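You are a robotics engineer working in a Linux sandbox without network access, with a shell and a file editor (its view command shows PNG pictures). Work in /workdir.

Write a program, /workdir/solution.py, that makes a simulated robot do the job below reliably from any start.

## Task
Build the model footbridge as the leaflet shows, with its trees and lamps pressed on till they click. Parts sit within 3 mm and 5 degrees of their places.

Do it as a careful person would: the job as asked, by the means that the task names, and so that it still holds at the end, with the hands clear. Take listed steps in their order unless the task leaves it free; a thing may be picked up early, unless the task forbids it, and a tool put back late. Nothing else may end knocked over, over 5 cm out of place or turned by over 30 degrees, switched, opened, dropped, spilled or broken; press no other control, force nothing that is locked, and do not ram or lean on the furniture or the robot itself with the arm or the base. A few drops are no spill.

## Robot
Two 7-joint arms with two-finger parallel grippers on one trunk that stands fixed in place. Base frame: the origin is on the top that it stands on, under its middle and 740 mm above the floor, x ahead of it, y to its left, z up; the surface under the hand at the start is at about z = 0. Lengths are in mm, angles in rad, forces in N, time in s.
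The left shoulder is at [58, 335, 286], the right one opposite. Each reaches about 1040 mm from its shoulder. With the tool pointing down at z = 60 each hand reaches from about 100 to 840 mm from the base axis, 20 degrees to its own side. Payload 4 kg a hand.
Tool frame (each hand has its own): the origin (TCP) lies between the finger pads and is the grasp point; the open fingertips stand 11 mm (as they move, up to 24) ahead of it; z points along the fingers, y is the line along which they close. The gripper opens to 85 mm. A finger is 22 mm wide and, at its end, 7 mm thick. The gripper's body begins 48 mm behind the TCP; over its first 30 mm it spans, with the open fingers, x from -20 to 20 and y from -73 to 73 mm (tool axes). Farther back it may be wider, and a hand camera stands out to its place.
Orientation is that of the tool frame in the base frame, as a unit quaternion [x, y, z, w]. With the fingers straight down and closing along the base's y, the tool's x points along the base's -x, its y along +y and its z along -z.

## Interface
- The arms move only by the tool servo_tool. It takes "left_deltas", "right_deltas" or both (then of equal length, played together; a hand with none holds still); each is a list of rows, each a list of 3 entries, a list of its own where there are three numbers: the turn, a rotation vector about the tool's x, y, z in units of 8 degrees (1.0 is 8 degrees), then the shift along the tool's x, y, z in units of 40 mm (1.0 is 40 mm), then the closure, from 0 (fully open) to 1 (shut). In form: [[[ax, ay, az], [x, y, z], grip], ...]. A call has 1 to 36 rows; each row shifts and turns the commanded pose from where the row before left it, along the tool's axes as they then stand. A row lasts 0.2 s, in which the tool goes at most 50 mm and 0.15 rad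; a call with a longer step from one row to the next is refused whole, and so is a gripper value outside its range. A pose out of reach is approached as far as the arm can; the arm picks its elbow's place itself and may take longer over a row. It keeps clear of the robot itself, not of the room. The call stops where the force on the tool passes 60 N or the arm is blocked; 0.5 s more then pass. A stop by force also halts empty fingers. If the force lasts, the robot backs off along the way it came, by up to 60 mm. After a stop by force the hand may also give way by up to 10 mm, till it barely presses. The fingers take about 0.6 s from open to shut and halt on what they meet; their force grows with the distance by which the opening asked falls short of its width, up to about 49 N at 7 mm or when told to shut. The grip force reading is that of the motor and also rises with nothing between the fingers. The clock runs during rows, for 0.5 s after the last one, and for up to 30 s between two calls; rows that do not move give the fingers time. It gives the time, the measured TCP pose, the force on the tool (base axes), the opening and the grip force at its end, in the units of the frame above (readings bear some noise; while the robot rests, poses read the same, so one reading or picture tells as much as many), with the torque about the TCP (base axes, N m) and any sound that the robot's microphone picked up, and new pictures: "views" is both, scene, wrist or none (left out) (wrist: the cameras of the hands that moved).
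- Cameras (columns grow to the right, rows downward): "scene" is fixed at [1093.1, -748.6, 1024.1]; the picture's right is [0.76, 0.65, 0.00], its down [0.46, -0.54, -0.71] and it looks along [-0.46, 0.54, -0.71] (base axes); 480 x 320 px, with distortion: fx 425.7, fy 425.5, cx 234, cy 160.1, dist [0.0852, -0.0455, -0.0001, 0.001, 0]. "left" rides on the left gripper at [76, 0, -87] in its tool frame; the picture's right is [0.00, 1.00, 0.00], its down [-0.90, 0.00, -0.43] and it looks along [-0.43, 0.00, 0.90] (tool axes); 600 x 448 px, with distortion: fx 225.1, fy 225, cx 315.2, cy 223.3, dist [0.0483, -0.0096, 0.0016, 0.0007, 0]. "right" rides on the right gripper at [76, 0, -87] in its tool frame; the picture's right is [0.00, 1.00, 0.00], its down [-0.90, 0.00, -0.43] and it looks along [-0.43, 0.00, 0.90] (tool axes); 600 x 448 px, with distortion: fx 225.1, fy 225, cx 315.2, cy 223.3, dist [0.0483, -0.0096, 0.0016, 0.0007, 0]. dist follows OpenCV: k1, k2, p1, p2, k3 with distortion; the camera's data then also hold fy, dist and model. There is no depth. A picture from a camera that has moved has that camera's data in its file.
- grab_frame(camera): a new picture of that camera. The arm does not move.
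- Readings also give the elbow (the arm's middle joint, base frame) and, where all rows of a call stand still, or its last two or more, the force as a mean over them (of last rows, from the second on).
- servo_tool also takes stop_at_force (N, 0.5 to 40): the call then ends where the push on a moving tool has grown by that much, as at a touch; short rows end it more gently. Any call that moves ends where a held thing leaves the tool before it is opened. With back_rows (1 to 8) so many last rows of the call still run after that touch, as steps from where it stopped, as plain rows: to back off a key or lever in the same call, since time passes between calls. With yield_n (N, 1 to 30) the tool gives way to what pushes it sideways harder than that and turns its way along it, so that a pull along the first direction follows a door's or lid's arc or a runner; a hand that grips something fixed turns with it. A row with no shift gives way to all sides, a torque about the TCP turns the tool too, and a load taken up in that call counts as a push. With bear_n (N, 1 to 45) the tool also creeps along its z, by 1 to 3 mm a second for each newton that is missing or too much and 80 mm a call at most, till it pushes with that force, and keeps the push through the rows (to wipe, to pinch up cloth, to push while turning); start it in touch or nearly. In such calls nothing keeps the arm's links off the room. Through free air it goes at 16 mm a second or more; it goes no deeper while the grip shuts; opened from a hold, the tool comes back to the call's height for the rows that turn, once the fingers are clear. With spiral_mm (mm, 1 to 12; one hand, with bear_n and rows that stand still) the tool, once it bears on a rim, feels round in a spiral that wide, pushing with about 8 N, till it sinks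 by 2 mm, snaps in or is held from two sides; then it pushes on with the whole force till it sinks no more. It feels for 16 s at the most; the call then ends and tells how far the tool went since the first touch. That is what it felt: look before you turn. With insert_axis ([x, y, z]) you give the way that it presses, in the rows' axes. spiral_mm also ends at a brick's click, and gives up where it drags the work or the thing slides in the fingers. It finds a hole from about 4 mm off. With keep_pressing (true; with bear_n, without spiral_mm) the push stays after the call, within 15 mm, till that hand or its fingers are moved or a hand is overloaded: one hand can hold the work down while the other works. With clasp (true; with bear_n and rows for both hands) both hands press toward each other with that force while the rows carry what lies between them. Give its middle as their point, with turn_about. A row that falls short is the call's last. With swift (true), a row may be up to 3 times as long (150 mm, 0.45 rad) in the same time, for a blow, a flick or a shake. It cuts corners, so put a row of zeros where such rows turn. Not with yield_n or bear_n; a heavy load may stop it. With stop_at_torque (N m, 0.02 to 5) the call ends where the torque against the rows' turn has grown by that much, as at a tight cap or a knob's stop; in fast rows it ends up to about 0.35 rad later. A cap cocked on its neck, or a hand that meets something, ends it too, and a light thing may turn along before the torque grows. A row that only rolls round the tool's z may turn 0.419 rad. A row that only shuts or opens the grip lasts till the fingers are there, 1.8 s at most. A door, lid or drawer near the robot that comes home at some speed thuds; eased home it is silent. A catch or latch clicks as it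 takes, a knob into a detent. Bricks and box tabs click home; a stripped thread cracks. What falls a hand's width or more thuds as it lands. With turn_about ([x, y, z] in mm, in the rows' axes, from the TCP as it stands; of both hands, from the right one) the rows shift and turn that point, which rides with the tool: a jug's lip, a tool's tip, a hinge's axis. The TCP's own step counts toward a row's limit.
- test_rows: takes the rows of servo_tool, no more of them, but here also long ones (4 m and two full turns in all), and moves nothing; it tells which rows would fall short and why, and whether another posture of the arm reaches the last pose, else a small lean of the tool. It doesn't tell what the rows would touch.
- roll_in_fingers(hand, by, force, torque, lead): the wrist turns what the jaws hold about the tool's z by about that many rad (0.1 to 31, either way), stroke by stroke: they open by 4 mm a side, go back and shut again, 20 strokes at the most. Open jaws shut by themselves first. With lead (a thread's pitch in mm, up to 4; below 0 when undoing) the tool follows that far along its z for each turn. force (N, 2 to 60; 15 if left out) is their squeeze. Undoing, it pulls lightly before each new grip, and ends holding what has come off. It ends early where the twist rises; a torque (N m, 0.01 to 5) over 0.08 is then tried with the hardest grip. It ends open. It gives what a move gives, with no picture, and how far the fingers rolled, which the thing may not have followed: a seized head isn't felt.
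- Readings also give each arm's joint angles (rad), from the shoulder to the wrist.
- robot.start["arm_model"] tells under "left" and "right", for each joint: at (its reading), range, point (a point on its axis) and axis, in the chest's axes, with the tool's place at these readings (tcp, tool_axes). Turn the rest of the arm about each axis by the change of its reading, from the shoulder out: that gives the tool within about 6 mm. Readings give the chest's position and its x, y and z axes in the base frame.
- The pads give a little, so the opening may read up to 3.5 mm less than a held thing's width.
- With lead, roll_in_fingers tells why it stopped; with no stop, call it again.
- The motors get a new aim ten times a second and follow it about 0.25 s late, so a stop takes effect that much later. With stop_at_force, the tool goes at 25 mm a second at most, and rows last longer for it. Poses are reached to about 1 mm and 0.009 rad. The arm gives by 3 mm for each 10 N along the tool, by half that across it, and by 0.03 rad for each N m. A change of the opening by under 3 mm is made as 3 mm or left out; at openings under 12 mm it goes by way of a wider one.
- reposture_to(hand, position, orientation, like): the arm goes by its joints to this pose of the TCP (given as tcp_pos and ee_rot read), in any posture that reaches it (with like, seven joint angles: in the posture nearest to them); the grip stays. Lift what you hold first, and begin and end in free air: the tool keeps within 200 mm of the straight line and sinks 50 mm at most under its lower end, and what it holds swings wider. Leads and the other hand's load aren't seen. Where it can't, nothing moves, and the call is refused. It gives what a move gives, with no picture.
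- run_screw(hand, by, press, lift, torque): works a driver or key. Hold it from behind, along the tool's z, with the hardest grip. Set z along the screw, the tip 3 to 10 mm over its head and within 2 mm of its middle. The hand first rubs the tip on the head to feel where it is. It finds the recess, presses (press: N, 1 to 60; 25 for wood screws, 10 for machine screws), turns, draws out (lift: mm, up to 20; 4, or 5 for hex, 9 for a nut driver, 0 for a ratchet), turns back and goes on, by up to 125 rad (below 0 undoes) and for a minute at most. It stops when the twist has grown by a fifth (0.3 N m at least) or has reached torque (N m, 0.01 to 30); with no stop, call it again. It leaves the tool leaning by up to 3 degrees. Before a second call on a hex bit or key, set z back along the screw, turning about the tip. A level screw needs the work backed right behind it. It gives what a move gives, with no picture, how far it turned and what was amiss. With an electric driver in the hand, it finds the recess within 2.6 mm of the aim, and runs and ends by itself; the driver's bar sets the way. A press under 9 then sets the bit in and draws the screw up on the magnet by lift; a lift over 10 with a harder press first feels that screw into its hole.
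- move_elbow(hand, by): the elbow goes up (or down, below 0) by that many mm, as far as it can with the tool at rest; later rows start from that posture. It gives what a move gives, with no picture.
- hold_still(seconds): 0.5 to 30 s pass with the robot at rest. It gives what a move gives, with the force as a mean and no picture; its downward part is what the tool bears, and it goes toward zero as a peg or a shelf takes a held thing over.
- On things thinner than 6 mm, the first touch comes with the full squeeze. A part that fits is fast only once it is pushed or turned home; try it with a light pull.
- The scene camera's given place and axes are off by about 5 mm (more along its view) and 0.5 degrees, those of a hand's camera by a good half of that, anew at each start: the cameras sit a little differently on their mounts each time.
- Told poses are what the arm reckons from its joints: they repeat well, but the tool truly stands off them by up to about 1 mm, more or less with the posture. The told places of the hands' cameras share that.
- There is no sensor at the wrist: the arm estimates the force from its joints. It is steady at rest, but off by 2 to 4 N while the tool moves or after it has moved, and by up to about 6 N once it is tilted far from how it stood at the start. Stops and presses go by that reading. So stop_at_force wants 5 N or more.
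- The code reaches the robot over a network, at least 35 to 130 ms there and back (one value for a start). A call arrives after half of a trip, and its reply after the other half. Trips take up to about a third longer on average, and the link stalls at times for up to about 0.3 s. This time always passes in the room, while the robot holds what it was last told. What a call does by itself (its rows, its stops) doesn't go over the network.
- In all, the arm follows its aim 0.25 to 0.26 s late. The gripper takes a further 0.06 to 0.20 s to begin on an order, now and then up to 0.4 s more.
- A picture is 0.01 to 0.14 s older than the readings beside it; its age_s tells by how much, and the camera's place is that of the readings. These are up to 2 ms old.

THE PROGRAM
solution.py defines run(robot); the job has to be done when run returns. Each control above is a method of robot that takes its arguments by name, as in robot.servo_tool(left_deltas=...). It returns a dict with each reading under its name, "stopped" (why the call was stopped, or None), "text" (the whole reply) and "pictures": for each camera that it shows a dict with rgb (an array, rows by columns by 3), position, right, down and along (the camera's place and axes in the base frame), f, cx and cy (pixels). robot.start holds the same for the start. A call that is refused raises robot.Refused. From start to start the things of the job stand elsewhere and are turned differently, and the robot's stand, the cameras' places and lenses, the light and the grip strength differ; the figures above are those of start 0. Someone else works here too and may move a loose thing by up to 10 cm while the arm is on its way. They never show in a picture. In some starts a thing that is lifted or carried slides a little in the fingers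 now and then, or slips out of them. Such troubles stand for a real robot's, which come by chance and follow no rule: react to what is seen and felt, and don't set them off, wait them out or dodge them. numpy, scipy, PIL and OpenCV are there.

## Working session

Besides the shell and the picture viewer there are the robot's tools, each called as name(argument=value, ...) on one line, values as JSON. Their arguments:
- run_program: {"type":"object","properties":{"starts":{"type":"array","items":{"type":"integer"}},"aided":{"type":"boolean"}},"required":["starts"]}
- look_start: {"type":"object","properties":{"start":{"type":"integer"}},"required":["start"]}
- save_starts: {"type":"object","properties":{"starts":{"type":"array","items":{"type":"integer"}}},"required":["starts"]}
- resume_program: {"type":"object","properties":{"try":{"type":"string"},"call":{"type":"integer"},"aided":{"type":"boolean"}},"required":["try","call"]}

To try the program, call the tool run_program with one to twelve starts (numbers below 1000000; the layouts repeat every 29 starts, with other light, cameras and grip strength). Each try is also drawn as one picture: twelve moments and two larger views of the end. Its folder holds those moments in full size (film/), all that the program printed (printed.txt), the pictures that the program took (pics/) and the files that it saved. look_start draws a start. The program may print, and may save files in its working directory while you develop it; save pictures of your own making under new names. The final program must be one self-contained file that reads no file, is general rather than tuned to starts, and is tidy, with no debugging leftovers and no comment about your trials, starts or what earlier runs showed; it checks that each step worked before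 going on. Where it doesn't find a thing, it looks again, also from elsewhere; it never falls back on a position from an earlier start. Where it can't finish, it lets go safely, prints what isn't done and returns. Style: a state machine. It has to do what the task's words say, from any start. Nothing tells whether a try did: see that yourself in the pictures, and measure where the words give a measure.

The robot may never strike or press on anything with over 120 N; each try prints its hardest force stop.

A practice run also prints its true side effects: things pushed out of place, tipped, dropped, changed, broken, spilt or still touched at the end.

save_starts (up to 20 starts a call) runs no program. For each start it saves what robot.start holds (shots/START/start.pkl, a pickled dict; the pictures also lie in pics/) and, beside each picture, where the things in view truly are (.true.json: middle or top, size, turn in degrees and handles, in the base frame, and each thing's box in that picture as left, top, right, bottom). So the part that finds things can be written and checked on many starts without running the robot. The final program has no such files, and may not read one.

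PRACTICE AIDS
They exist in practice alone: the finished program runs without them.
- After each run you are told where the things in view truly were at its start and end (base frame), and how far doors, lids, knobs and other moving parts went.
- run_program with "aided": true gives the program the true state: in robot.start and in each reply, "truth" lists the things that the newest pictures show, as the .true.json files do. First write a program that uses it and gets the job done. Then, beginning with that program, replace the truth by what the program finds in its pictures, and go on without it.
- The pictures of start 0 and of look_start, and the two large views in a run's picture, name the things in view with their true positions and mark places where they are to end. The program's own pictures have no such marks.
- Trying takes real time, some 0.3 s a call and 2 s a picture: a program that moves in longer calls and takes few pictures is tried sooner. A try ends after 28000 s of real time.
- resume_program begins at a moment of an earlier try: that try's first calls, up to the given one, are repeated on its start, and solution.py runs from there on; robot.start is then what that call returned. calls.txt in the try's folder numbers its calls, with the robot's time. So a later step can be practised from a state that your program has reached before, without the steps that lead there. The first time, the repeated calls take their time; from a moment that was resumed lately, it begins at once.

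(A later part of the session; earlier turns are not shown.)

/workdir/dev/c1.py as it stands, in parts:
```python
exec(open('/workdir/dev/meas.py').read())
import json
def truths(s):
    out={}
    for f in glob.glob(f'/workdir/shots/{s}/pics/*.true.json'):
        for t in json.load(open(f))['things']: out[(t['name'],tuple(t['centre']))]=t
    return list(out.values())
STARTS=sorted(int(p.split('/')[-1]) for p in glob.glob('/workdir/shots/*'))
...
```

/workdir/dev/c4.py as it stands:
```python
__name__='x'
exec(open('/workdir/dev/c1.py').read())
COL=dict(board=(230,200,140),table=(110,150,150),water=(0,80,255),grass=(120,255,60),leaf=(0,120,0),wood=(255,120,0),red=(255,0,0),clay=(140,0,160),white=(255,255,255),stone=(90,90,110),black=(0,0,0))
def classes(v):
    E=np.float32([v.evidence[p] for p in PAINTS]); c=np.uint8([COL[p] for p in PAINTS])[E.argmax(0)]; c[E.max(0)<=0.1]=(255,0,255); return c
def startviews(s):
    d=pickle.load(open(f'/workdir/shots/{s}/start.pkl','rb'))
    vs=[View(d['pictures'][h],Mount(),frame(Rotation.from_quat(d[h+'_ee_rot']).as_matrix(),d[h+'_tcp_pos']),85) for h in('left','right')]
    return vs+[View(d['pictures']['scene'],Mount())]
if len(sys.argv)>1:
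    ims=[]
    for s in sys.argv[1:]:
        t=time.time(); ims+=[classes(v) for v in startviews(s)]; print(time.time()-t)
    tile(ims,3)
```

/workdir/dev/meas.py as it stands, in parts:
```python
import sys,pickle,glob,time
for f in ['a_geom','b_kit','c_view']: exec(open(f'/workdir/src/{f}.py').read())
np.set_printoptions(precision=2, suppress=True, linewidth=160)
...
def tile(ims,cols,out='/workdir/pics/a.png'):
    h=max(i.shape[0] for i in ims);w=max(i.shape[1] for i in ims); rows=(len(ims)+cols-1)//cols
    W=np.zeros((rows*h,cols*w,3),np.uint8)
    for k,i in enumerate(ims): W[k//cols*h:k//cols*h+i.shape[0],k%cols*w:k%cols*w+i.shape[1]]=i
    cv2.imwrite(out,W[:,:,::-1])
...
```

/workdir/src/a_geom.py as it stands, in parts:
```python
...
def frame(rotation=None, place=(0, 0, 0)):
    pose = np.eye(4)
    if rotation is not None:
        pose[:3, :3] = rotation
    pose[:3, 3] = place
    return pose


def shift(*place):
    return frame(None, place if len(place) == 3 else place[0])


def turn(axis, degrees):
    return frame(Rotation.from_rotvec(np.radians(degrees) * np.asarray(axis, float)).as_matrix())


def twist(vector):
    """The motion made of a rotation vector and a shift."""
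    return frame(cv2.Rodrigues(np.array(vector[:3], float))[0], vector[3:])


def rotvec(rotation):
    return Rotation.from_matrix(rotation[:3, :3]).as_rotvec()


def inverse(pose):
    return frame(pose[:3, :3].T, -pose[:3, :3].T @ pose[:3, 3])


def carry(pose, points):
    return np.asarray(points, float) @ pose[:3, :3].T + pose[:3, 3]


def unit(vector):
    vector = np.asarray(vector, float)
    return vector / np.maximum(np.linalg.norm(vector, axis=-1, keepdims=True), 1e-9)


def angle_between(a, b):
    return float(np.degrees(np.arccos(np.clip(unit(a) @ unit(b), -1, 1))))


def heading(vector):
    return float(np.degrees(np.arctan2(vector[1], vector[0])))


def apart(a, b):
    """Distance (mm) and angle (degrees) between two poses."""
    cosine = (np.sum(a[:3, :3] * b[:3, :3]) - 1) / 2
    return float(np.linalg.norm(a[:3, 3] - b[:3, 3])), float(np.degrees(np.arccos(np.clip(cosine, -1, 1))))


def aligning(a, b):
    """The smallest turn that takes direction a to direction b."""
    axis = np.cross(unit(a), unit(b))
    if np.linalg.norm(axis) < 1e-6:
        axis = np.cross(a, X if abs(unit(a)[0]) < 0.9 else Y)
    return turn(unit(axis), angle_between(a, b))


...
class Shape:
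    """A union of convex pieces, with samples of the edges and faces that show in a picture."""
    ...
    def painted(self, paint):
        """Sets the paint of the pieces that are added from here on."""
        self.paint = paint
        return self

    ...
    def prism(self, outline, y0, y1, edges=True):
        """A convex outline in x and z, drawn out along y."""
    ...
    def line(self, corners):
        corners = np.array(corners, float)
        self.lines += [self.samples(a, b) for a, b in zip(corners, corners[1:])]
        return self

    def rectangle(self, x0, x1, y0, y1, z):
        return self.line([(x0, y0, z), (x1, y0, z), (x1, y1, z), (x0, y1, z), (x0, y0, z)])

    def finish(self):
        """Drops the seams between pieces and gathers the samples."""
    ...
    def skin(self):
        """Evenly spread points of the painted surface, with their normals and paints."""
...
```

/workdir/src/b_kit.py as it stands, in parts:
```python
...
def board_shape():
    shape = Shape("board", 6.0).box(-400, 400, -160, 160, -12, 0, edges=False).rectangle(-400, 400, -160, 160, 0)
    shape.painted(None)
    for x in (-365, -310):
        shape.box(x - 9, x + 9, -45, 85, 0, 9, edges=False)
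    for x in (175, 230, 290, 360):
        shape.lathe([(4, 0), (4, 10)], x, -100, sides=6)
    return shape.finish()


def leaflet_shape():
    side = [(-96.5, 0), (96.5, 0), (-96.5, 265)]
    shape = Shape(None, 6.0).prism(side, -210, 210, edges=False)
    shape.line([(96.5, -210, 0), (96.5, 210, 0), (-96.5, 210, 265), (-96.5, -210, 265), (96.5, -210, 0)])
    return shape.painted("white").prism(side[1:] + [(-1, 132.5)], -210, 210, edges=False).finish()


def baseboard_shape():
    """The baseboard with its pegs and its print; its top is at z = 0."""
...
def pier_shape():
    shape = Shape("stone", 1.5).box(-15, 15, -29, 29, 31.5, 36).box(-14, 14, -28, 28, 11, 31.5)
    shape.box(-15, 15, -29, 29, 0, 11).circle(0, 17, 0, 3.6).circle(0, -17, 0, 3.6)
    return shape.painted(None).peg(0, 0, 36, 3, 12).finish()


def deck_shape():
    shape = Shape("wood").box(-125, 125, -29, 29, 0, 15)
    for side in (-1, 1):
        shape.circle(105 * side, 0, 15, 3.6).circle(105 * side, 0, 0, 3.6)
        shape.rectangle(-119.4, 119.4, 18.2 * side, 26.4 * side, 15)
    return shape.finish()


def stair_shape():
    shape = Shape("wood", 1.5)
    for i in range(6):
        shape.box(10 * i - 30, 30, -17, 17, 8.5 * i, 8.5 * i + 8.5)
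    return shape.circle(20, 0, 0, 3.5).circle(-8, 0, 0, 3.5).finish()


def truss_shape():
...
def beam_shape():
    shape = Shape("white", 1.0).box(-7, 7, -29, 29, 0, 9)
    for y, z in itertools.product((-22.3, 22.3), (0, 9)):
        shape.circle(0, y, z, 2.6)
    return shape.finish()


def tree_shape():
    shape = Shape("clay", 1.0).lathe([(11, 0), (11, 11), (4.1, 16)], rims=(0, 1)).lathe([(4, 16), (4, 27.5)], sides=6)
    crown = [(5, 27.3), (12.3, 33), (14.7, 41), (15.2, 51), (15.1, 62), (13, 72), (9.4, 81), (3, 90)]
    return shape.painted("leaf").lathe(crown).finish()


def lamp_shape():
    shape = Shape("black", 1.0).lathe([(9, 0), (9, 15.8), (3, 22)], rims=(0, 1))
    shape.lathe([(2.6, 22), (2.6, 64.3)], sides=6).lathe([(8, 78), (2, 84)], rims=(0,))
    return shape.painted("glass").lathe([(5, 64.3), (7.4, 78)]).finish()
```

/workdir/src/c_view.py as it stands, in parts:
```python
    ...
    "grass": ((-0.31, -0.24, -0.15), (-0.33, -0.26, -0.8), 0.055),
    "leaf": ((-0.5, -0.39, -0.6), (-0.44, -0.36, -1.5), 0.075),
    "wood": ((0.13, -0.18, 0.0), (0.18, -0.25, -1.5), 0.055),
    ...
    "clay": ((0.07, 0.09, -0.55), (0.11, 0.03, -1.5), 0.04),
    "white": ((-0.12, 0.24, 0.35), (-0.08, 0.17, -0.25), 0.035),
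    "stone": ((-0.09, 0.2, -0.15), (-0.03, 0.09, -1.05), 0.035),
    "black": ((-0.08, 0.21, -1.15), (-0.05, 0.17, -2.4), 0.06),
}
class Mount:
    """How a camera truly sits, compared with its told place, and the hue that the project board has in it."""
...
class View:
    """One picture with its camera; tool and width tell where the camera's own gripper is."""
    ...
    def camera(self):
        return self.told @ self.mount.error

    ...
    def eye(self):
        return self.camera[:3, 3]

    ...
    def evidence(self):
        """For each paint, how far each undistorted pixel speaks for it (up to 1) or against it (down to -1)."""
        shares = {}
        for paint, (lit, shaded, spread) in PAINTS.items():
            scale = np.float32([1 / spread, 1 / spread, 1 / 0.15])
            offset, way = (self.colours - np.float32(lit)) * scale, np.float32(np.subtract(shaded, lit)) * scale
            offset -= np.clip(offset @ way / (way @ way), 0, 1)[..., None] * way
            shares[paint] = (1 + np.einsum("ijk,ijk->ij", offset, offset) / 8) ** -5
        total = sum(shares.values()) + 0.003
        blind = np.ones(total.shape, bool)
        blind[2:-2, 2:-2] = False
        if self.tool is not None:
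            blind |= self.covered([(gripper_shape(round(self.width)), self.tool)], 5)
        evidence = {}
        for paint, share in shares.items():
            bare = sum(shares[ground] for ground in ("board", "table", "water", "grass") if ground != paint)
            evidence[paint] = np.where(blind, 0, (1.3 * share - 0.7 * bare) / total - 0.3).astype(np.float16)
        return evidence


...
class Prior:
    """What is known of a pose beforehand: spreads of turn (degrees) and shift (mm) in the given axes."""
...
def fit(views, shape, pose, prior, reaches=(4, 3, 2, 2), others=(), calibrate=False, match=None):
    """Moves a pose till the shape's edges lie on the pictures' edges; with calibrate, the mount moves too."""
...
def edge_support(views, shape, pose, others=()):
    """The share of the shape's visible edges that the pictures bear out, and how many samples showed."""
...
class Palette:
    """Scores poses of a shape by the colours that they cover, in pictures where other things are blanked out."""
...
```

View /workdir/pics/a.png

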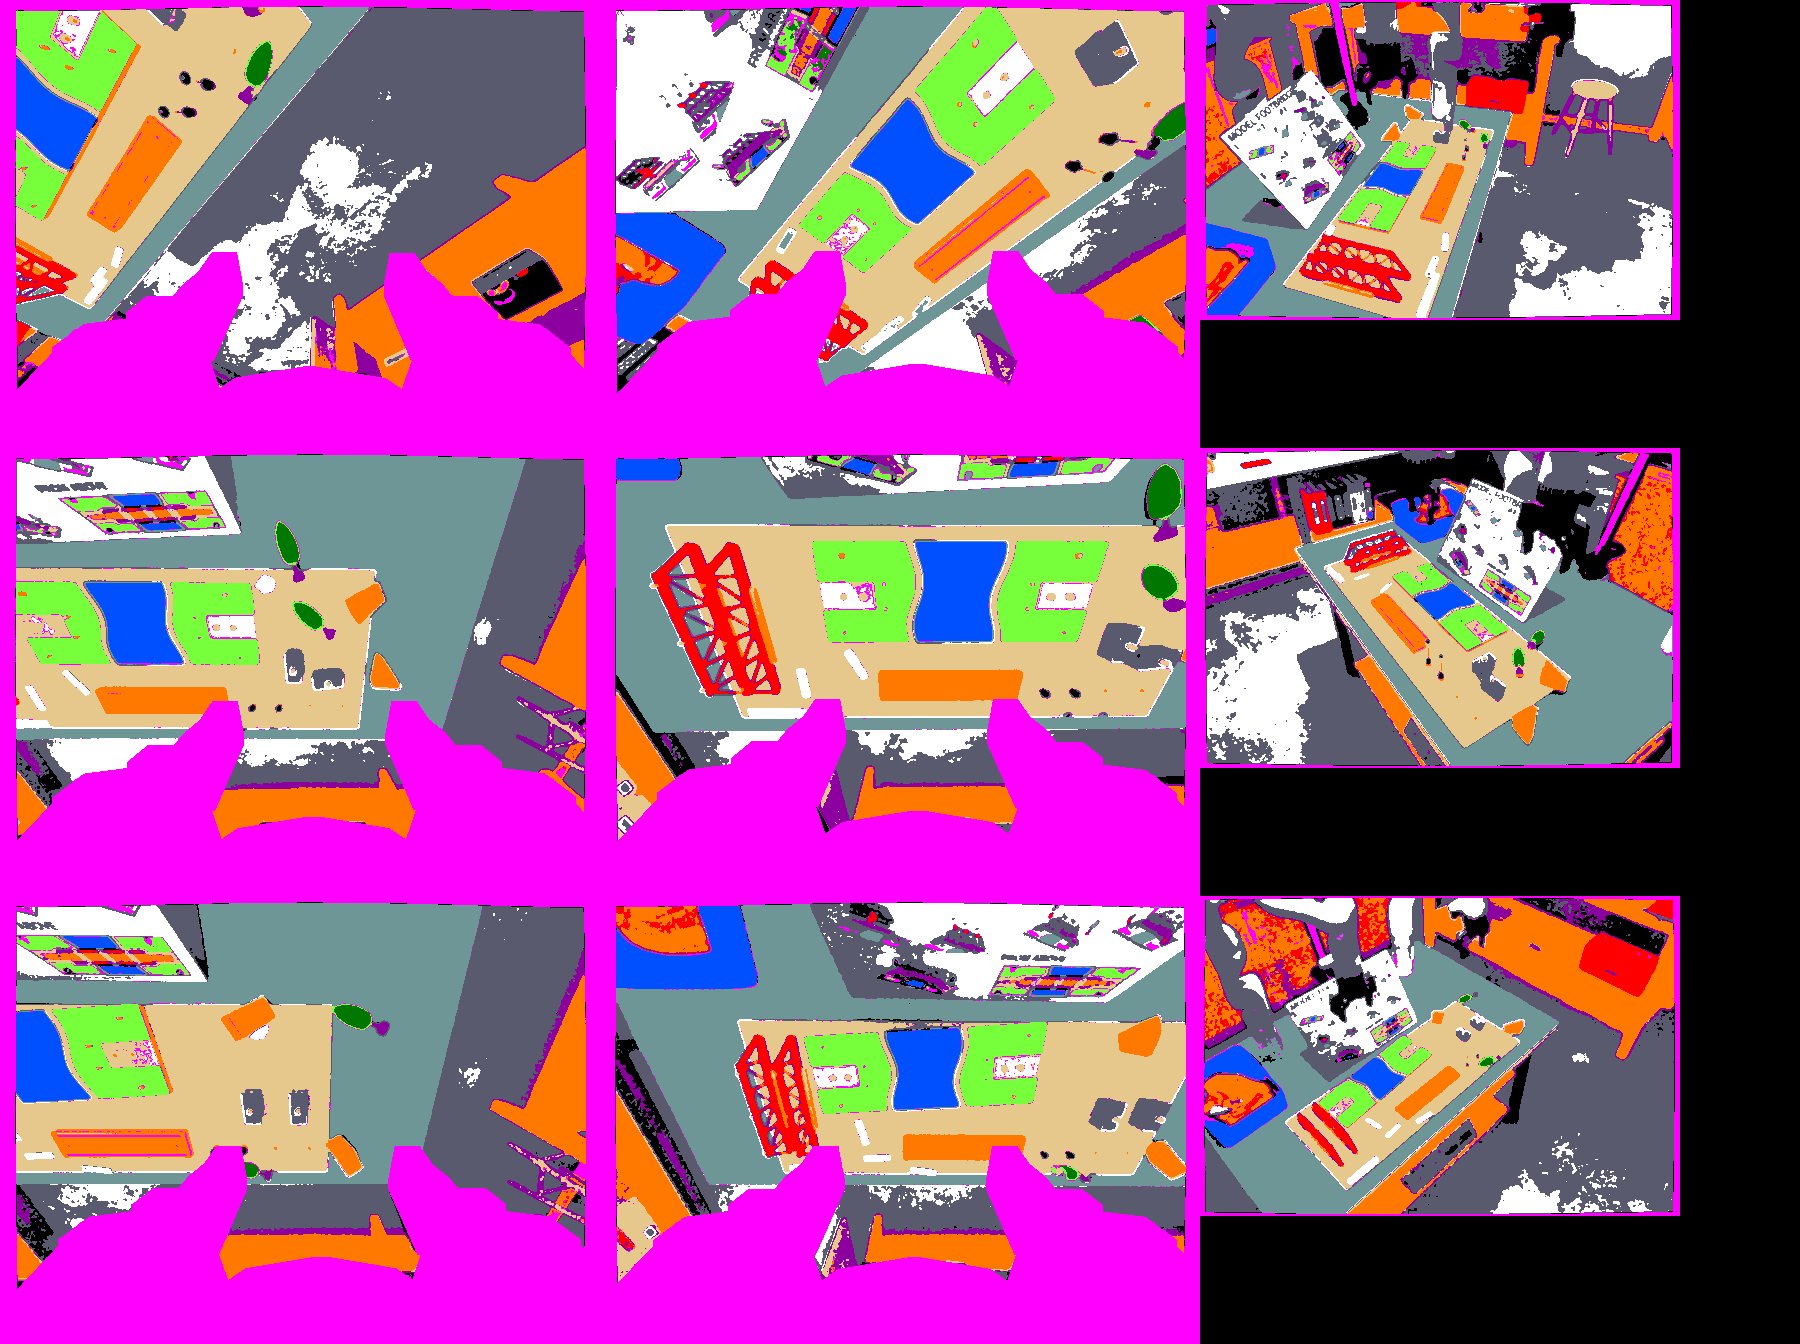

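```bash
cd /workdir && cat >> src/b_kit.py <<'E'


class Kind:
    """A sort of thing: its shape, how it may lie, and where it may be pinched.

    rests lists the directions in its own frame that may point up, the proper one first. A pinch is a point, the
    line of closing, the width there, and a cost; one with a cost of REGRIP or more only serves to stand it up.
    """

    def __init__(self, name, shape, rests=(Z,), symmetry=2, pinches=()):
        self.name, self.shape, self.pinches = name, shape, pinches
        self.rests = [aligning(np.array(up, float), Z) for up in rests]
        self.is_round = symmetry > 2
        self.twins = [turn(Z, 360 * i / symmetry) for i in range(symmetry)]
        self.tumbles = len(rests) > 1

    def mismatch(self, a, b):
        """Distance and angle between two poses that show the same as soon as they differ by a symmetry."""
        distance = np.linalg.norm(carry(a, self.shape.middle) - carry(b, self.shape.middle))
        if self.is_round:
            return distance, angle_between(a[:3, 2], b[:3, 2])
        return distance, min(apart(a @ twin, b)[1] for twin in self.twins)

    def lowest(self, pose):
        return carry(pose, self.shape.corners)[:, 2].min()


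REGRIP = 50
BOARD = Kind("project board", board_shape())
LEAFLET = Kind("leaflet", leaflet_shape(), symmetry=1)
BASEBOARD = Kind("baseboard", baseboard_shape())
PIER = Kind("pier", pier_shape(), (Z, X, Y), 2, [((0, 0, 22), X, 30, 0), ((0, 0, 22), Y, 58, 8)])
DECK = Kind("deck", deck_shape(), (Z, Y, -Z), 2, [((0, 0, 8), Y, 58, 0)])
STAIR = Kind("stair", stair_shape(), (Z, Y, -Y, -X, (0.65, 0, -0.76)), 1, [((14, 0, 22), Y, 34, 0)])
TRUSS = Kind("truss", truss_shape(), (Z, Y), 2, [((0, 0, 66), Y, 6, 0)])
BEAM = Kind("cross beam", beam_shape(), (Z, X), 2, [((0, 0, 5), Y, 58, 0), ((0, 0, 5), X, 14, 5)])
TREE = Kind("tree", tree_shape(), (Z, X, (1, 0, 0.09)), 12, [((0, 0, 55), Y, 30, 0)])
LAMP = Kind("lamp", lamp_shape(), (Z, X), 12, [((0, 0, 76), Y, 16, 0)])
E
cat > src/d_find.py <<'E'


# ---------------------------------------------------------------- finding things

class Thing:
    """A thing that has been seen; place is where it sits on the baseboard once it is built in."""

    def __init__(self, kind, pose):
        self.kind, self.pose, self.place = kind, pose, None

    @property
    def placed(self):
        return self.kind.shape, self.pose

    @property
    def middle(self):
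        return carry(self.pose, self.kind.shape.middle)


def spins(angles):
    """Turns about the vertical, as an array of poses."""
    poses = np.tile(np.eye(4), (len(angles), 1, 1))
    poses[:, :3, :3] = Rotation.from_rotvec(np.outer(angles, Z)).as_matrix()
    return poses


def first_guesses(kind, seeds, votes, levels, random, count=4000):
    """Poses at rest on one of the levels, each with a point of its surface over a seed."""
    shape = kind.shape
    _, cells, crowd = np.unique(np.round(seeds / (0.3 * shape.radius)), axis=0, return_inverse=True, return_counts=True)
    chance = votes ** 2 / crowd[cells.ravel()]
    seeds = random.choice(seeds, count, p=chance / chance.sum())
    rests = np.array([shift(-kind.lowest(rest) * Z) @ rest for rest in kind.rests])
    poses = spins(random.uniform(0, 2 * np.pi, count)) @ random.choice(rests, count)
    anchors = np.einsum("nij,nj->ni", poses[:, :3, :3], random.choice(shape.skin[0], count))
    poses[:, :2, 3] = (seeds - anchors)[:, :2]
    poses[:, 2, 3] += random.choice(levels, count)
    return poses


def jiggled(kind, poses, step, random):
    """Poses moved at random by about a step; some of those of things that tumble also tilt, rise or sink."""
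    count, shape = len(poses), kind.shape
    moves = random.normal(size=(count, 6)) * step * random.lognormal(-0.3, 0.6, (count, 1))
    moves[:, [0, 1, 5]] *= kind.tumbles * (random.random((count, 1)) < 0.5)
    moved = poses.copy()
    moved[:, :3, :3] = Rotation.from_rotvec(moves[:, :3] * 1.6 / shape.radius).as_matrix() @ poses[:, :3, :3]
    moved[:, :3, 3] += (poses - moved)[:, :3, :3] @ shape.middle + moves[:, 3:]
    moved[:, 2, 3] -= np.minimum((moved[:, 2, :3] @ shape.corners.T).min(1) + moved[:, 2, 3], 0)
    return moved


def climb(kind, palette, poses, random, step, wanted=5):
    """Lets the better poses climb to the colours that suit them, and gives the best distinct ones."""
    scores = palette.scores(poses)[0]
    for kept, tries, share in ((200, 12, 1), (120, 16, 0.7), (70, 24, 0.5), (40, 30, 0.35), (30, 40, 0.25),
                               (24, 40, 0.17), (24, 40, 0.1)):
        best = np.argsort(-scores)[:kept]
        poses, scores = poses[best], scores[best]
        tried = jiggled(kind, np.repeat(poses, tries, 0), step * share, random)
        results = palette.scores(tried)[0].reshape(-1, tries)
        better = np.flatnonzero(results.max(1) > scores)
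        poses[better] = tried[better * tries + results.argmax(1)[better]]
        scores[better] = results.max(1)[better]
    distinct = []
    for pose in poses[np.argsort(-scores)]:
        if all(distance > 0.8 * step or angle > 20 for distance, angle in (kind.mismatch(pose, d) for d in distinct)):
            distinct.append(pose)
    return distinct[:wanted]


def level_prior(kind, pose, mm=4.0):
    """A thing that lies flat may shift and turn, but not tilt or rise."""
    degrees = np.degrees(1.5 * mm / kind.shape.radius)
    return Prior(pose, np.array([0.01, 0.01, degrees]), np.array([mm, mm, 0.02]), about=kind.shape.middle)


def find_flat(kind, views, level, random, near=None):
    """Finds one of the big things, which lie flat at a known level; near tells which places are possible."""
    palette = Palette(views, kind.shape)
    seeds, votes = palette.seeds(level + np.ptp(kind.shape.skin[0][:, 2]) + 15, random)
    if len(seeds) == 0:
        return None
    poses = first_guesses(kind, seeds, votes, [level], random, 12000)
    if near:
        poses = poses[near(poses)]
    for pose in climb(kind, palette, poses, random, 0.15 * kind.shape.radius, 1) if len(poses) else ():
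        total, shown = palette.scores(pose[None])
        if total[0] > 0.25 * shown[0] > 0:
            return pose
    return None
E
python3 - <<'E'
s=open('/workdir/src/c_view.py').read()
s=s.replace('''        blind = np.ones(total.shape, bool)
        blind[2:-2, 2:-2] = False
''','''        blind = cv2.undistort(np.ones(total.shape, np.float32), self.matrix, self.dist) < 0.99
        blind[[0, -1]] = blind[:, [0, -1]] = True
''')
s=s.replace('''    "leaf": (''','''    "path": ((-0.07, 0.1, 0.1), (-0.05, 0.07, -0.3), 0.025),
    "leaf": (''').replace('"water", "grass") if','"water", "grass", "path") if')
open('/workdir/src/c_view.py','w').write(s)
s=open('/workdir/dev/meas.py').read().replace("['a_geom','b_kit','c_view']: exec(open(f'/workdir/src/{f}.py').read())","sorted(glob.glob('/workdir/src/*.py')): exec(compile(open(f).read(),f,'exec'))")
open('/workdir/dev/meas.py','w').write(s)
s=open('/workdir/dev/c4.py').read().replace("COL=dict(","COL=dict(path=(255,200,200),")
open('/workdir/dev/c4.py','w').write(s)
E
cat > dev/c5.py <<'E'
import sys; sys.argv=sys.argv[:1]
exec(open('/workdir/dev/c4.py').read())
rng=np.random.default_rng(0); ims=[]
for s in STARTS:
    vs=startviews(s); T=truths(s); t=time.time()
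    B=find_flat(BASEBOARD,vs,12+2,rng)
    fits=[fit(vs[1:2],BASEBOARD.shape,B@tw,level_prior(BASEBOARD,B@tw,8),(5,3,2,2)) for tw in BASEBOARD.twins]
    sup=[edge_support(vs[1:2],BASEBOARD.shape,f)[0] for f in fits]; B=fits[int(np.argmax(sup))]
    BD=find_flat(BOARD,vs,0,rng)
    LF=find_flat(LEAFLET,vs,0,rng,lambda P:(np.linalg.norm(P[:,:2,3]-B[:2,3],axis=1)<400)&(np.einsum('ni,ni->n',P[:,:2,0],unit(B[:2,3]-P[:,:2,3]))>0.7))
    tt=time.time()-t
    g=lambda n:[(t['centre'][:2],t['yaw']) for t in T if n in t['name']]
    f=lambda P:None if P is None else (P[:2,3].round(0),round(heading(P[:3,0])))
    print(s,'%.1fs'%tt,f(B),g('baseb'),np.round(sup,2),'|',f(BD),g('project'),'|',f(LF),g('leaflet'))
E
python3 dev/c5.py
```

```text
0 0.8s (array([456., -67.]), 90) [([455.0, -70.0], 90.0)] [0.76 0.58] | (array([517., -73.]), 90) [] | (array([209., -68.]), 12) [([242.0, -61.0], 89.0)]
1 0.6s (array([ 406., -120.]), 90) [([405.0, -120.0], 90.0)] [0.56 0.43] | None [] | None [([177.0, -40.0], 91.0)]
2 0.7s (array([457., -69.]), 90) [([455.0, -70.0], 90.0)] [0.45 0.36] | (array([ 535., -100.]), -87) [([525.0, -70.0], 90.0)] | (array([181., -18.]), 0) []
3 0.6s (array([453., -68.]), 90) [([455.0, -70.0], 90.0)] [0.4  0.49] | (array([523., -81.]), 89) [([525.0, -70.0], 90.0)] | (array([133.,  12.]), -14) []
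4 0.7s (array([411., -19.]), 90) [([412.0, -20.0], 90.0)] [0.6  0.44] | (array([536., -94.]), 87) [([525.0, -70.0], 90.0)] | (array([1064.,   89.]), 83) []
5 0.7s (array([448., -67.]), 89) [([446.0, -67.0], 89.0)] [0.78 0.59] | (array([510., -52.]), -91) [([516.0, -68.0], 89.0)] | (array([144.,  43.]), 18) []
6 0.7s (array([452., -71.]), 90) [([455.0, -70.0], 90.0)] [0.55 0.41] | (array([642., -75.]), -71) [([525.0, -70.0], 90.0)] | (array([134., -72.]), 17) []
7 0.6s (array([459., -72.]), 90) [([455.0, -70.0], 90.0)] [0.58 0.75] | None [([525.0, -70.0], 90.0)] | (array([-140.,  206.]), -43) []
8 0.6s (array([ 461., -119.]), 90) [([455.0, -120.0], 90.0)] [0.49 0.66] | (array([ 523., -118.]), 89) [([525.0, -120.0], 90.0)] | (array([140., -66.]), 34) []
9 0.7s (array([ 462., -106.]), -85) [([461.0, -107.0], -84.0)] [0.67 0.51] | (array([523., -70.]), 89) [([525.0, -70.0], 90.0)] | (array([172., -72.]), 0) []
10 0.7s (array([457., -73.]), 90) [([455.0, -70.0], 90.0)] [0.75 0.58] | (array([533., -77.]), 91) [([525.0, -70.0], 90.0)] | None []
11 0.7s (array([372., -13.]), 135) [([371.0, -11.0], 135.0)] [0.51 0.63] | None [([421.0, 39.0], 135.0)] | (array([ 219., -219.]), 51) []
12 0.7s (array([458., -69.]), 90) [([455.0, -70.0], 90.0)] [0.7  0.53] | (array([522., -67.]), 86) [([525.0, -70.0], 90.0)] | (array([122., -88.]), -1) []
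13 0.7s (array([455., -69.]), 90) [([457.0, -68.0], 90.0)] [0.77 0.58] | (array([518., -76.]), 89) [([527.0, -68.0], 90.0)] | (array([202., -47.]), 11) []
15 0.7s (array([454., -73.]), 90) [([455.0, -70.0], 90.0)] [0.68 0.51] | (array([582., -76.]), -79) [([525.0, -70.0], 90.0)] | (array([160.,  20.]), 6) []
16 0.7s (array([451., -75.]), 90) [([455.0, -70.0], 90.0)] [0.59 0.77] | (array([634., -73.]), 101) [] | (array([186., -70.]), 8) [([228.0, -48.0], 95.0)]
17 0.7s (array([ 461., -165.]), 90) [([459.0, -164.0], 90.0)] [0.42 0.35] | (array([ 523., -148.]), -91) [([529.0, -164.0], 90.0)] | (array([ 182., -206.]), 2) []
18 0.7s (array([455., -70.]), 90) [([455.0, -70.0], 90.0)] [0.31 0.25] | (array([516., -67.]), 88) [([525.0, -70.0], 90.0)] | (array([185., -75.]), 14) []
19 0.6s (array([404., -69.]), 90) [([405.0, -70.0], 90.0)] [0.76 0.59] | (array([459., -61.]), 90) [([475.0, -70.0], 90.0)] | (array([131.,  -5.]), 10) []
20 0.7s (array([454., -70.]), 90) [([455.0, -70.0], 90.0)] [0.45 0.58] | (array([517., -69.]), 88) [([525.0, -70.0], 90.0)] | (array([188., -50.]), 7) []
22 0.7s (array([452., -70.]), 90) [([455.0, -70.0], 90.0)] [0.52 0.39] | (array([581., -56.]), 98) [([525.0, -70.0], 90.0)] | (array([   0., -167.]), 37) []
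23 0.7s (array([452., -69.]), 90) [([455.0, -70.0], 90.0)] [0.34 0.44] | None [([525.0, -70.0], 90.0)] | (array([168., -36.]), 14) []
24 0.7s (array([ 476., -127.]), 96) [([476.0, -125.0], 96.0)] [0.5  0.66] | (array([ 523., -120.]), 90) [([525.0, -120.0], 90.0)] | (array([157.,  45.]), 6) []
25 0.6s (array([ 446., -153.]), -87) [([447.0, -153.0], -86.0)] [0.37 0.49] | (array([619., -51.]), 108) [] | (array([179.,  -9.]), -6) [([237.0, -65.0], 90.0)]
26 0.6s (array([456., -65.]), 91) [([457.0, -65.0], 91.0)] [0.78 0.6 ] | (array([639., -32.]), 111) [([527.0, -64.0], 91.0)] | (array([181., -82.]), 0) []
27 0.6s (array([459., -72.]), 90) [([455.0, -70.0], 90.0)] [0.65 0.48] | (array([530., -71.]), 87) [([525.0, -70.0], 90.0)] | (array([177.,  36.]), -8) []
28 0.7s (array([452., -69.]), 89) [([450.0, -68.0], 89.0)] [0.65 0.49] | None [] | (array([184., -59.]), 5) [([229.0, -26.0], 92.0)]
43 0.6s (array([ 446., -163.]), 90) [([448.0, -163.0], 89.0)] [0.66 0.51] | None [] | (array([ 198., -120.]), 6) [([243.0, -78.0], 91.0)]
```

```bash
cd /workdir && python3 - <<'E'
s=open('src/b_kit.py').read()
s=s.replace('''    shape = Shape("board", 6.0).box(-400, 400, -160, 160, -12, 0, edges=False).rectangle(-400, 400, -160, 160, 0)
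    shape.painted(None)
''','''    shape = Shape(None, 6.0).box(-400, 400, -160, 160, -12, 0, edges=False).rectangle(-400, 400, -160, 160, 0)
''')
s=s.replace('''def leaflet_shape():
    side = [(-96.5, 0), (96.5, 0), (-96.5, 265)]
    shape = Shape(None, 6.0).prism(side, -210, 210, edges=False)
    shape.line([(96.5, -210, 0), (96.5, 210, 0), (-96.5, 210, 265), (-96.5, -210, 265), (96.5, -210, 0)])
    return shape.painted("white").prism(side[1:] + [(-1, 132.5)], -210, 210, edges=False).finish()
''','''def board_look():
    """The board is known by its rim against the table."""
    shape = Shape()
    for side, (paint, reach, z) in itertools.product((-1, 1), (("board", -30, 0), ("table", 30, -12))):
        shape.painted(paint).box(-400, 400, side * 160, side * (160 + reach), z - 0.1, z, edges=False)
        shape.box(side * 400, side * (400 + 2 * reach), -160, 160, z - 0.1, z, edges=False)
    return shape.finish()


def leaflet_shape():
    """The leaflet on its stand; its origin is the middle of its lower edge, and it faces along x."""
    shape = Shape(None, 6.0).prism([(-195, 0), (3, 0), (-193, 268)], -210, 210, edges=False)
    return shape.line([(-193, -210, 268), (3, -210, 0), (3, 210, 0), (-193, 210, 268)]).finish()


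def leaflet_look():
    """The leaflet is known by its lower part against the table."""
    shape, low = Shape("grey"), [(3, 0), (2.9, 0), (-41, 60)]
    shape.prism(low, -210, 210, edges=False).painted("table").box(3, 28, -210, 210, 0, 0.1, edges=False)
    return shape.prism(low, -270, -210, edges=False).prism(low, 210, 270, edges=False).finish()
''')
s=s.replace('"stone"','"grey"').replace('"white"','"grey"')
s=s.replace('''symmetry=2, pinches=()):
        self.name, self.shape, self.pinches = name, shape, pinches''','''symmetry=2, pinches=(), look=None):
        self.name, self.shape, self.pinches, self.look = name, shape, pinches, look or shape''')
s=s.replace('board_shape())\nLEAF','board_shape(), look=board_look())\nLEAF').replace('symmetry=1)','symmetry=1, look=leaflet_look())')
open('src/b_kit.py','w').write(s)
s=open('src/c_view.py').read()
s=s.replace('''    "white": ((-0.12, 0.24, 0.35), (-0.08, 0.17, -0.25), 0.035),
    "stone": ((-0.09, 0.2, -0.15), (-0.03, 0.09, -1.05), 0.035),
''','''    "grey": ((-0.12, 0.25, 0.35), (-0.03, 0.1, -1.05), 0.035),
''')
open('src/c_view.py','w').write(s)
s=open('src/d_find.py').read()
s=s.replace('random.choice(shape.skin[0], count)','random.choice(kind.look.skin[0], count)')
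i=s.index('def find_flat')
s=s[:i]+'''def find_flat(kind, views, random, level, expected=None):
    """Finds one of the big things, which lie flat on a known level: anywhere, or around an expected pose."""
    palette = Palette(views, kind.look)
    if expected is None:
        seeds, votes = palette.seeds(level + 25, random)
        if len(seeds) == 0:
            return None
        poses = first_guesses(kind, seeds, votes, [level], random, 12000)
    else:
        poses = shift(expected[:3, 3]) @ spins(random.uniform(-0.35, 0.35, 12000)) @ frame(expected[:3, :3])
        poses[:, :2, 3] += random.uniform(-150, 150, (len(poses), 2))
        poses[:, 2, 3] = level - kind.lowest(np.eye(4))
    pose = climb(kind, palette, poses, random, 25, 1)[0]
    total, shown = palette.scores(pose[None])
    return pose if total[0] > 0.25 * shown[0] > 0 else None
'''
open('src/d_find.py','w').write(s)
s=open('dev/c4.py').read().replace("white=(255,255,255),stone=(90,90,110)","grey=(235,235,235)")
open('dev/c4.py','w').write(s)
s=open('dev/c5.py').read()
i=s.index("    BD=find"); j=s.index("    tt=")
s=s[:i]+'''    U=B if B[:2,1]@B[:2,3]<0 else B@turn(Z,180)
    BD=find_flat(BOARD,vs,rng,0,U@shift(0,-70,0))
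    LF=find_flat(LEAFLET,vs,rng,0,U@shift(0,120,0)@turn(Z,-90))
    if BD is not None: BD=fit(vs[:2],BOARD.shape,BD,level_prior(BOARD,BD),(5,3,2))
    if LF is not None: LF=fit(vs[:2],LEAFLET.shape,LF,level_prior(LEAFLET,LF),(5,3,2))@shift(-96,0,0)
'''+s[j:]
s=s.replace("vs,12+2,rng","vs,rng,14")
open('dev/c5.py','w').write(s)
E
python3 dev/c5.py
```

```text
0 0.9s (array([456., -67.]), 90) [([455.0, -70.0], 90.0)] [0.76 0.58] | (array([526., -40.]), 90) [] | (array([183., -93.]), 13) [([242.0, -61.0], 89.0)]
1 0.7s (array([ 406., -120.]), 90) [([405.0, -120.0], 90.0)] [0.56 0.43] | (array([ 477., -116.]), 90) [] | (array([179., -44.]), 1) [([177.0, -40.0], 91.0)]
2 0.7s (array([457., -69.]), 90) [([455.0, -70.0], 90.0)] [0.45 0.36] | (array([528., -54.]), 90) [([525.0, -70.0], 90.0)] | (array([230.,  16.]), 1) []
3 0.8s (array([453., -68.]), 90) [([455.0, -70.0], 90.0)] [0.4  0.49] | (array([522., -75.]), 90) [([525.0, -70.0], 90.0)] | (array([191., -32.]), -9) []
4 0.7s (array([411., -19.]), 90) [([412.0, -20.0], 90.0)] [0.6  0.44] | None [([525.0, -70.0], 90.0)] | (array([203., -52.]), 1) []
5 0.8s (array([448., -67.]), 89) [([446.0, -67.0], 89.0)] [0.78 0.59] | (array([518., -67.]), 89) [([516.0, -68.0], 89.0)] | (array([136.,  11.]), 30) []
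6 0.8s (array([452., -71.]), 90) [([455.0, -70.0], 90.0)] [0.55 0.41] | (array([524., -75.]), 90) [([525.0, -70.0], 90.0)] | (array([198.,  -7.]), 2) []
7 0.7s (array([459., -72.]), 90) [([455.0, -70.0], 90.0)] [0.58 0.75] | (array([530., -58.]), 90) [([525.0, -70.0], 90.0)] | None []
8 0.7s (array([ 461., -119.]), 90) [([455.0, -120.0], 90.0)] [0.49 0.66] | (array([525., -98.]), 91) [([525.0, -120.0], 90.0)] | (array([212., -19.]), 10) []
9 0.7s (array([ 462., -106.]), -85) [([461.0, -107.0], -84.0)] [0.67 0.51] | (array([526., -69.]), 90) [([525.0, -70.0], 90.0)] | (array([220., -41.]), -5) []
10 0.7s (array([457., -73.]), 90) [([455.0, -70.0], 90.0)] [0.75 0.58] | (array([526., -71.]), 90) [([525.0, -70.0], 90.0)] | (array([181., -54.]), -2) []
11 0.7s (array([372., -13.]), 135) [([371.0, -11.0], 135.0)] [0.49 0.63] | (array([413.,  45.]), 135) [([421.0, 39.0], 135.0)] | (array([ 227., -234.]), 51) []
12 0.7s (array([458., -69.]), 90) [([455.0, -70.0], 90.0)] [0.7  0.53] | (array([528., -36.]), 90) [([525.0, -70.0], 90.0)] | (array([ 230., -133.]), 3) []
13 0.7s (array([455., -69.]), 90) [([457.0, -68.0], 90.0)] [0.77 0.58] | (array([523., -69.]), 90) [([527.0, -68.0], 90.0)] | (array([228., -55.]), 0) []
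15 0.7s (array([454., -73.]), 90) [([455.0, -70.0], 90.0)] [0.68 0.51] | (array([523., -66.]), 90) [([525.0, -70.0], 90.0)] | (array([228., -23.]), 4) []
16 0.7s (array([451., -75.]), 90) [([455.0, -70.0], 90.0)] [0.59 0.77] | (array([522., -56.]), 90) [] | (array([171., -92.]), 23) [([228.0, -48.0], 95.0)]
17 0.7s (array([ 461., -165.]), 90) [([459.0, -164.0], 90.0)] [0.42 0.35] | (array([ 532., -156.]), 90) [([529.0, -164.0], 90.0)] | (array([ 233., -197.]), 3) []
18 0.7s (array([455., -70.]), 90) [([455.0, -70.0], 90.0)] [0.31 0.26] | (array([525., -59.]), 90) [([525.0, -70.0], 90.0)] | (array([214., -70.]), 1) []
19 0.7s (array([404., -69.]), 90) [([405.0, -70.0], 90.0)] [0.76 0.59] | (array([477., -69.]), 90) [([475.0, -70.0], 90.0)] | (array([129., -12.]), 17) []
20 0.7s (array([454., -70.]), 90) [([455.0, -70.0], 90.0)] [0.45 0.58] | (array([524., -70.]), 90) [([525.0, -70.0], 90.0)] | (array([211., -53.]), -4) []
22 0.7s (array([452., -70.]), 90) [([455.0, -70.0], 90.0)] [0.52 0.39] | (array([523., -59.]), 90) [([525.0, -70.0], 90.0)] | (array([206., -41.]), 2) []
23 0.7s (array([452., -69.]), 90) [([455.0, -70.0], 90.0)] [0.44 0.36] | (array([525., -65.]), 89) [([525.0, -70.0], 90.0)] | (array([206., -19.]), 6) []
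24 0.7s (array([ 476., -127.]), 96) [([476.0, -125.0], 96.0)] [0.66 0.5 ] | (array([ 524., -111.]), 90) [([525.0, -120.0], 90.0)] | (array([219., -34.]), -1) []
25 0.7s (array([ 446., -153.]), -87) [([447.0, -153.0], -86.0)] [0.36 0.49] | (array([525., -53.]), 90) [] | (array([234., -72.]), -1) [([237.0, -65.0], 90.0)]
26 0.7s (array([456., -65.]), 91) [([457.0, -65.0], 91.0)] [0.78 0.6 ] | (array([526., -63.]), 91) [([527.0, -64.0], 91.0)] | (array([223., -52.]), -5) []
27 0.7s (array([459., -72.]), 90) [([455.0, -70.0], 90.0)] [0.65 0.48] | (array([529., -53.]), 90) [([525.0, -70.0], 90.0)] | (array([217., -10.]), -9) []
28 0.7s (array([452., -69.]), 89) [([450.0, -68.0], 89.0)] [0.65 0.49] | (array([521., -60.]), 90) [] | (array([182., -75.]), 18) [([229.0, -26.0], 92.0)]
43 0.7s (array([ 446., -163.]), 90) [([448.0, -163.0], 89.0)] [0.66 0.51] | (array([ 515., -160.]), 90) [] | (array([ 194., -110.]), 15) [([243.0, -78.0], 91.0)]
```

```bash
cd /workdir && cat > src/e_arm.py <<'E'


# ---------------------------------------------------------------- the arms

OPEN = 85.3


def tool_pose(place, camera_heading):
    """The tool pointing straight down, with its camera on the given side."""
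    return shift(place) @ turn(Z, camera_heading) @ frame(np.diag([1.0, -1.0, -1.0]))


def attitude(pose):
    """How the tool leans from straight down, as a rotation vector, and the heading of its camera."""
    lean = aligning(-Z, pose[:3, 2])
    return rotvec(lean), heading(lean[:3, :3].T @ pose[:3, 0])


def sweep(start, end, long_way=False, step=45.0):
    """Poses that lead from one to another, a row apart; the turn about the vertical may go the long way round."""
    (lean, side), (last_lean, last_side) = attitude(start), attitude(end)
    spin = (last_side - side + 180) % 360 - 180
    spin -= 360 * np.sign(spin) * long_way
    angle = 1.15 * np.linalg.norm(last_lean - lean) + np.radians(abs(spin))
    count = int(np.ceil(max(apart(start, end)[0] / step, angle / 0.145, 1e-6)))
    return [twist([*(lean + t * (last_lean - lean)), *(start[:3, 3] + t * (end[:3, 3] - start[:3, 3]))])
            @ tool_pose((0, 0, 0), side + t * spin) for t in np.arange(1, count + 1) / count]


def at_height(pose, height):
    return shift(0, 0, max(height - pose[2, 3], 0)) @ pose


def arch(start, end, height, long_way=False):
    """Up to a height, across, and down."""
    corners = start, at_height(start, height), at_height(end, height), end
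    return [pose for i in range(3) if i == 1 or apart(corners[i], corners[i + 1])[0] > 0.01
            for pose in sweep(corners[i], corners[i + 1], long_way and i == 1)]


class Chain:
    """The joints of one arm, to foresee how it follows a path."""

    def __init__(self, model, chest):
        self.zero, self.limits = np.array(model["at"]), np.array(model["range"])
        self.points = carry(chest, model["point"])
        self.axes = np.array(model["axis"]) @ chest[:3, :3].T
        self.tool = chest @ frame(np.array(model["tool_axes"]).T, model["tcp"])
        self.shoulder = self.points[1]

    def forward(self, joints):
        """The tool's pose, and a point on each joint's axis with that axis."""
        turns = np.tile(np.eye(4), (7, 1, 1))
        turns[:, :3, :3] = Rotation.from_rotvec(self.axes * (joints - self.zero)[:, None]).as_matrix()
        turns[:, :3, 3] = self.points - np.einsum("nij,nj->ni", turns[:, :3, :3], self.points)
        links = np.array(list(itertools.accumulate(turns, np.matmul)))
        points = np.einsum("nij,nj->ni", links[:, :3, :3], self.points) + links[:, :3, 3]
        return links[-1] @ self.tool, points, np.einsum("nij,nj->ni", links[:, :3, :3], self.axes)

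    def follow(self, joints, path):
        """The postures along a path, by the least joint motion; None if a joint runs out."""
        postures = []
        for pose in path:
            for _ in range(6):
                tool, points, axes = self.forward(joints)
                miss = np.concatenate([(pose - tool)[:3, 3] / 300, rotvec(pose[:3, :3] @ tool[:3, :3].T)])
                if np.abs(miss).max() < 0.004:
                    break
                rates = np.hstack([np.cross(axes, tool[:3, 3] - points) / 300, axes])
                joints = joints + rates @ np.linalg.solve(rates.T @ rates + 1e-3 * np.eye(6), miss)
            else:
                return None
            if np.any(np.abs(joints - self.limits.mean(1)) > np.ptp(self.limits, axis=1) / 2 - 0.06) or joints[3] < 0.3:
                return None
            postures.append(joints)
        return postures


class Arm:
    """One arm with its gripper and camera; aim is the pose that it was last told."""

    def __init__(self, robot, hand):
        self.robot, self.hand, self.side = robot, hand, 1 if hand == "left" else -1
        start = robot.start
        self.chain = Chain(start["arm_model"][hand], frame(np.array(start["chest axes"]).T, start["chest position"]))
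        self.mount = Mount()
        self.read(start)
        self.aim, self.opening = self.tool, OPEN

    def read(self, reply):
        hand = self.hand
        self.tool = frame(Rotation.from_quat(reply[hand + "_ee_rot"]).as_matrix(), reply[hand + "_tcp_pos"])
        self.joints = np.array(reply[hand + "_joint angles"])
        self.width = reply[hand + "_width"]
        self.force = np.array(reply.get(hand + "_mean force", reply[hand + "_ft_force"]))
        self.reply = reply

    def move(self, path, opening=None, rest=0, **options):
        """Runs along a path and rests there for some rows; tells whether it got through without a stop."""
        if opening is not None:
            self.opening = opening
        path = list(path)
        path += [path[-1] if path else self.aim] * rest
        for first in range(0, len(path), 36):
            part = path[first:first + 36]
            steps = [inverse(a) @ b for a, b in zip([self.aim] + part, part)]
            rows = [[(rotvec(step) / np.radians(8)).tolist(), (step[:3, 3] / 40).tolist(), 1 - self.opening / OPEN]
                    for step in steps]
            self.read(self.robot.servo_tool(**{self.hand + "_deltas": rows}, **options))
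            distance, angle = apart(self.tool, part[-1])
            if self.reply["stopped"] or distance > 8 or angle > 3:
                self.aim = self.tool
                return False
            self.aim = part[-1]
        return True

    def view(self, picture=None):
        picture = picture or self.robot.grab_frame(camera=self.hand)["pictures"][self.hand]
        return View(picture, self.mount, self.tool, self.width)
E
cat > dev/build.sh <<'E'
#!/bin/bash
# build.sh [extra dev files]: concatenates the sources into solution.py
cd /workdir; cat src/*.py "$@" > solution.py; python3 -c "import ast;ast.parse(open('/workdir/solution.py').read())" && wc -l solution.py
E
chmod +x dev/build.sh
cat > dev/e3.py <<'E'


import pickle
np.set_printoptions(precision=2, suppress=True, linewidth=160)
def goto(arm,goals,height):
    for g in goals:
        for lw in (False,True):
            path=arch(arm.aim,g,height,lw); q=arm.chain.follow(arm.joints,path)
            if q:
                ok=arm.move(path,rest=3); print(arm.hand,ok,arm.reply['stopped'],len(path),'t',arm.reply['t'],arm.tool[:3,3],np.array(apart(arm.tool,g)),'dq',arm.joints-q[-1]); return ok
    print('unreachable',goals[0][:3,3]); return False
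def viewpoints(arm,point,side,distance):
    across=np.cross(unit((point-arm.chain.shoulder)*[1,1,0]),Z)
    return [shift(point)@turn(across,lean)@tool_pose(distance*Z,side) for lean in (0,15,30,-20,-35)]
def run(robot):
    rng=np.random.default_rng(0)
    arms=[Arm(robot,h) for h in('left','right')]; log=[]
    def snap(arm,pic=None):
        pic=pic or robot.grab_frame(camera=arm.hand)['pictures'][arm.hand]
        log.append(dict(pic=pic,hand=arm.hand,tool=arm.tool,width=arm.width)); return arm.view(pic)
    vs=[snap(a,robot.start['pictures'][a.hand]) for a in arms]+[View(robot.start['pictures']['scene'],Mount())]
    B=find_flat(BASEBOARD,vs,rng,14)
    U=B if B[:2,1]@B[:2,3]<0 else B@turn(Z,180)
    out=heading(-U[:3,1])
    def park(arm): goto(arm,[tool_pose((330,450*arm.side,320),s) for s in (-90*arm.side,0)],260)
    park(arms[0])
    for arm in arms[::-1]:
        s=arm.side
        for u,v,d,side in [(40,10,120,180),(330,-10,175,180),(470 if s>0 else 390,50,175,-90),(350 if s>0 else 280,50,175,-90),(220,50,175,-90),(60,0,120,-90),(70,0,120,0),(150,-20,175,0),(340,130,175,0)]:
            if s<0 and u==220: continue
            if goto(arm,viewpoints(arm,carry(U,(u*s,-v,0)),out+side*s,d),190): snap(arm)
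        park(arm)
    pickle.dump(log,open('survey.pkl','wb'))
E
dev/build.sh dev/e3.py
```

```text
998 solution.py
```

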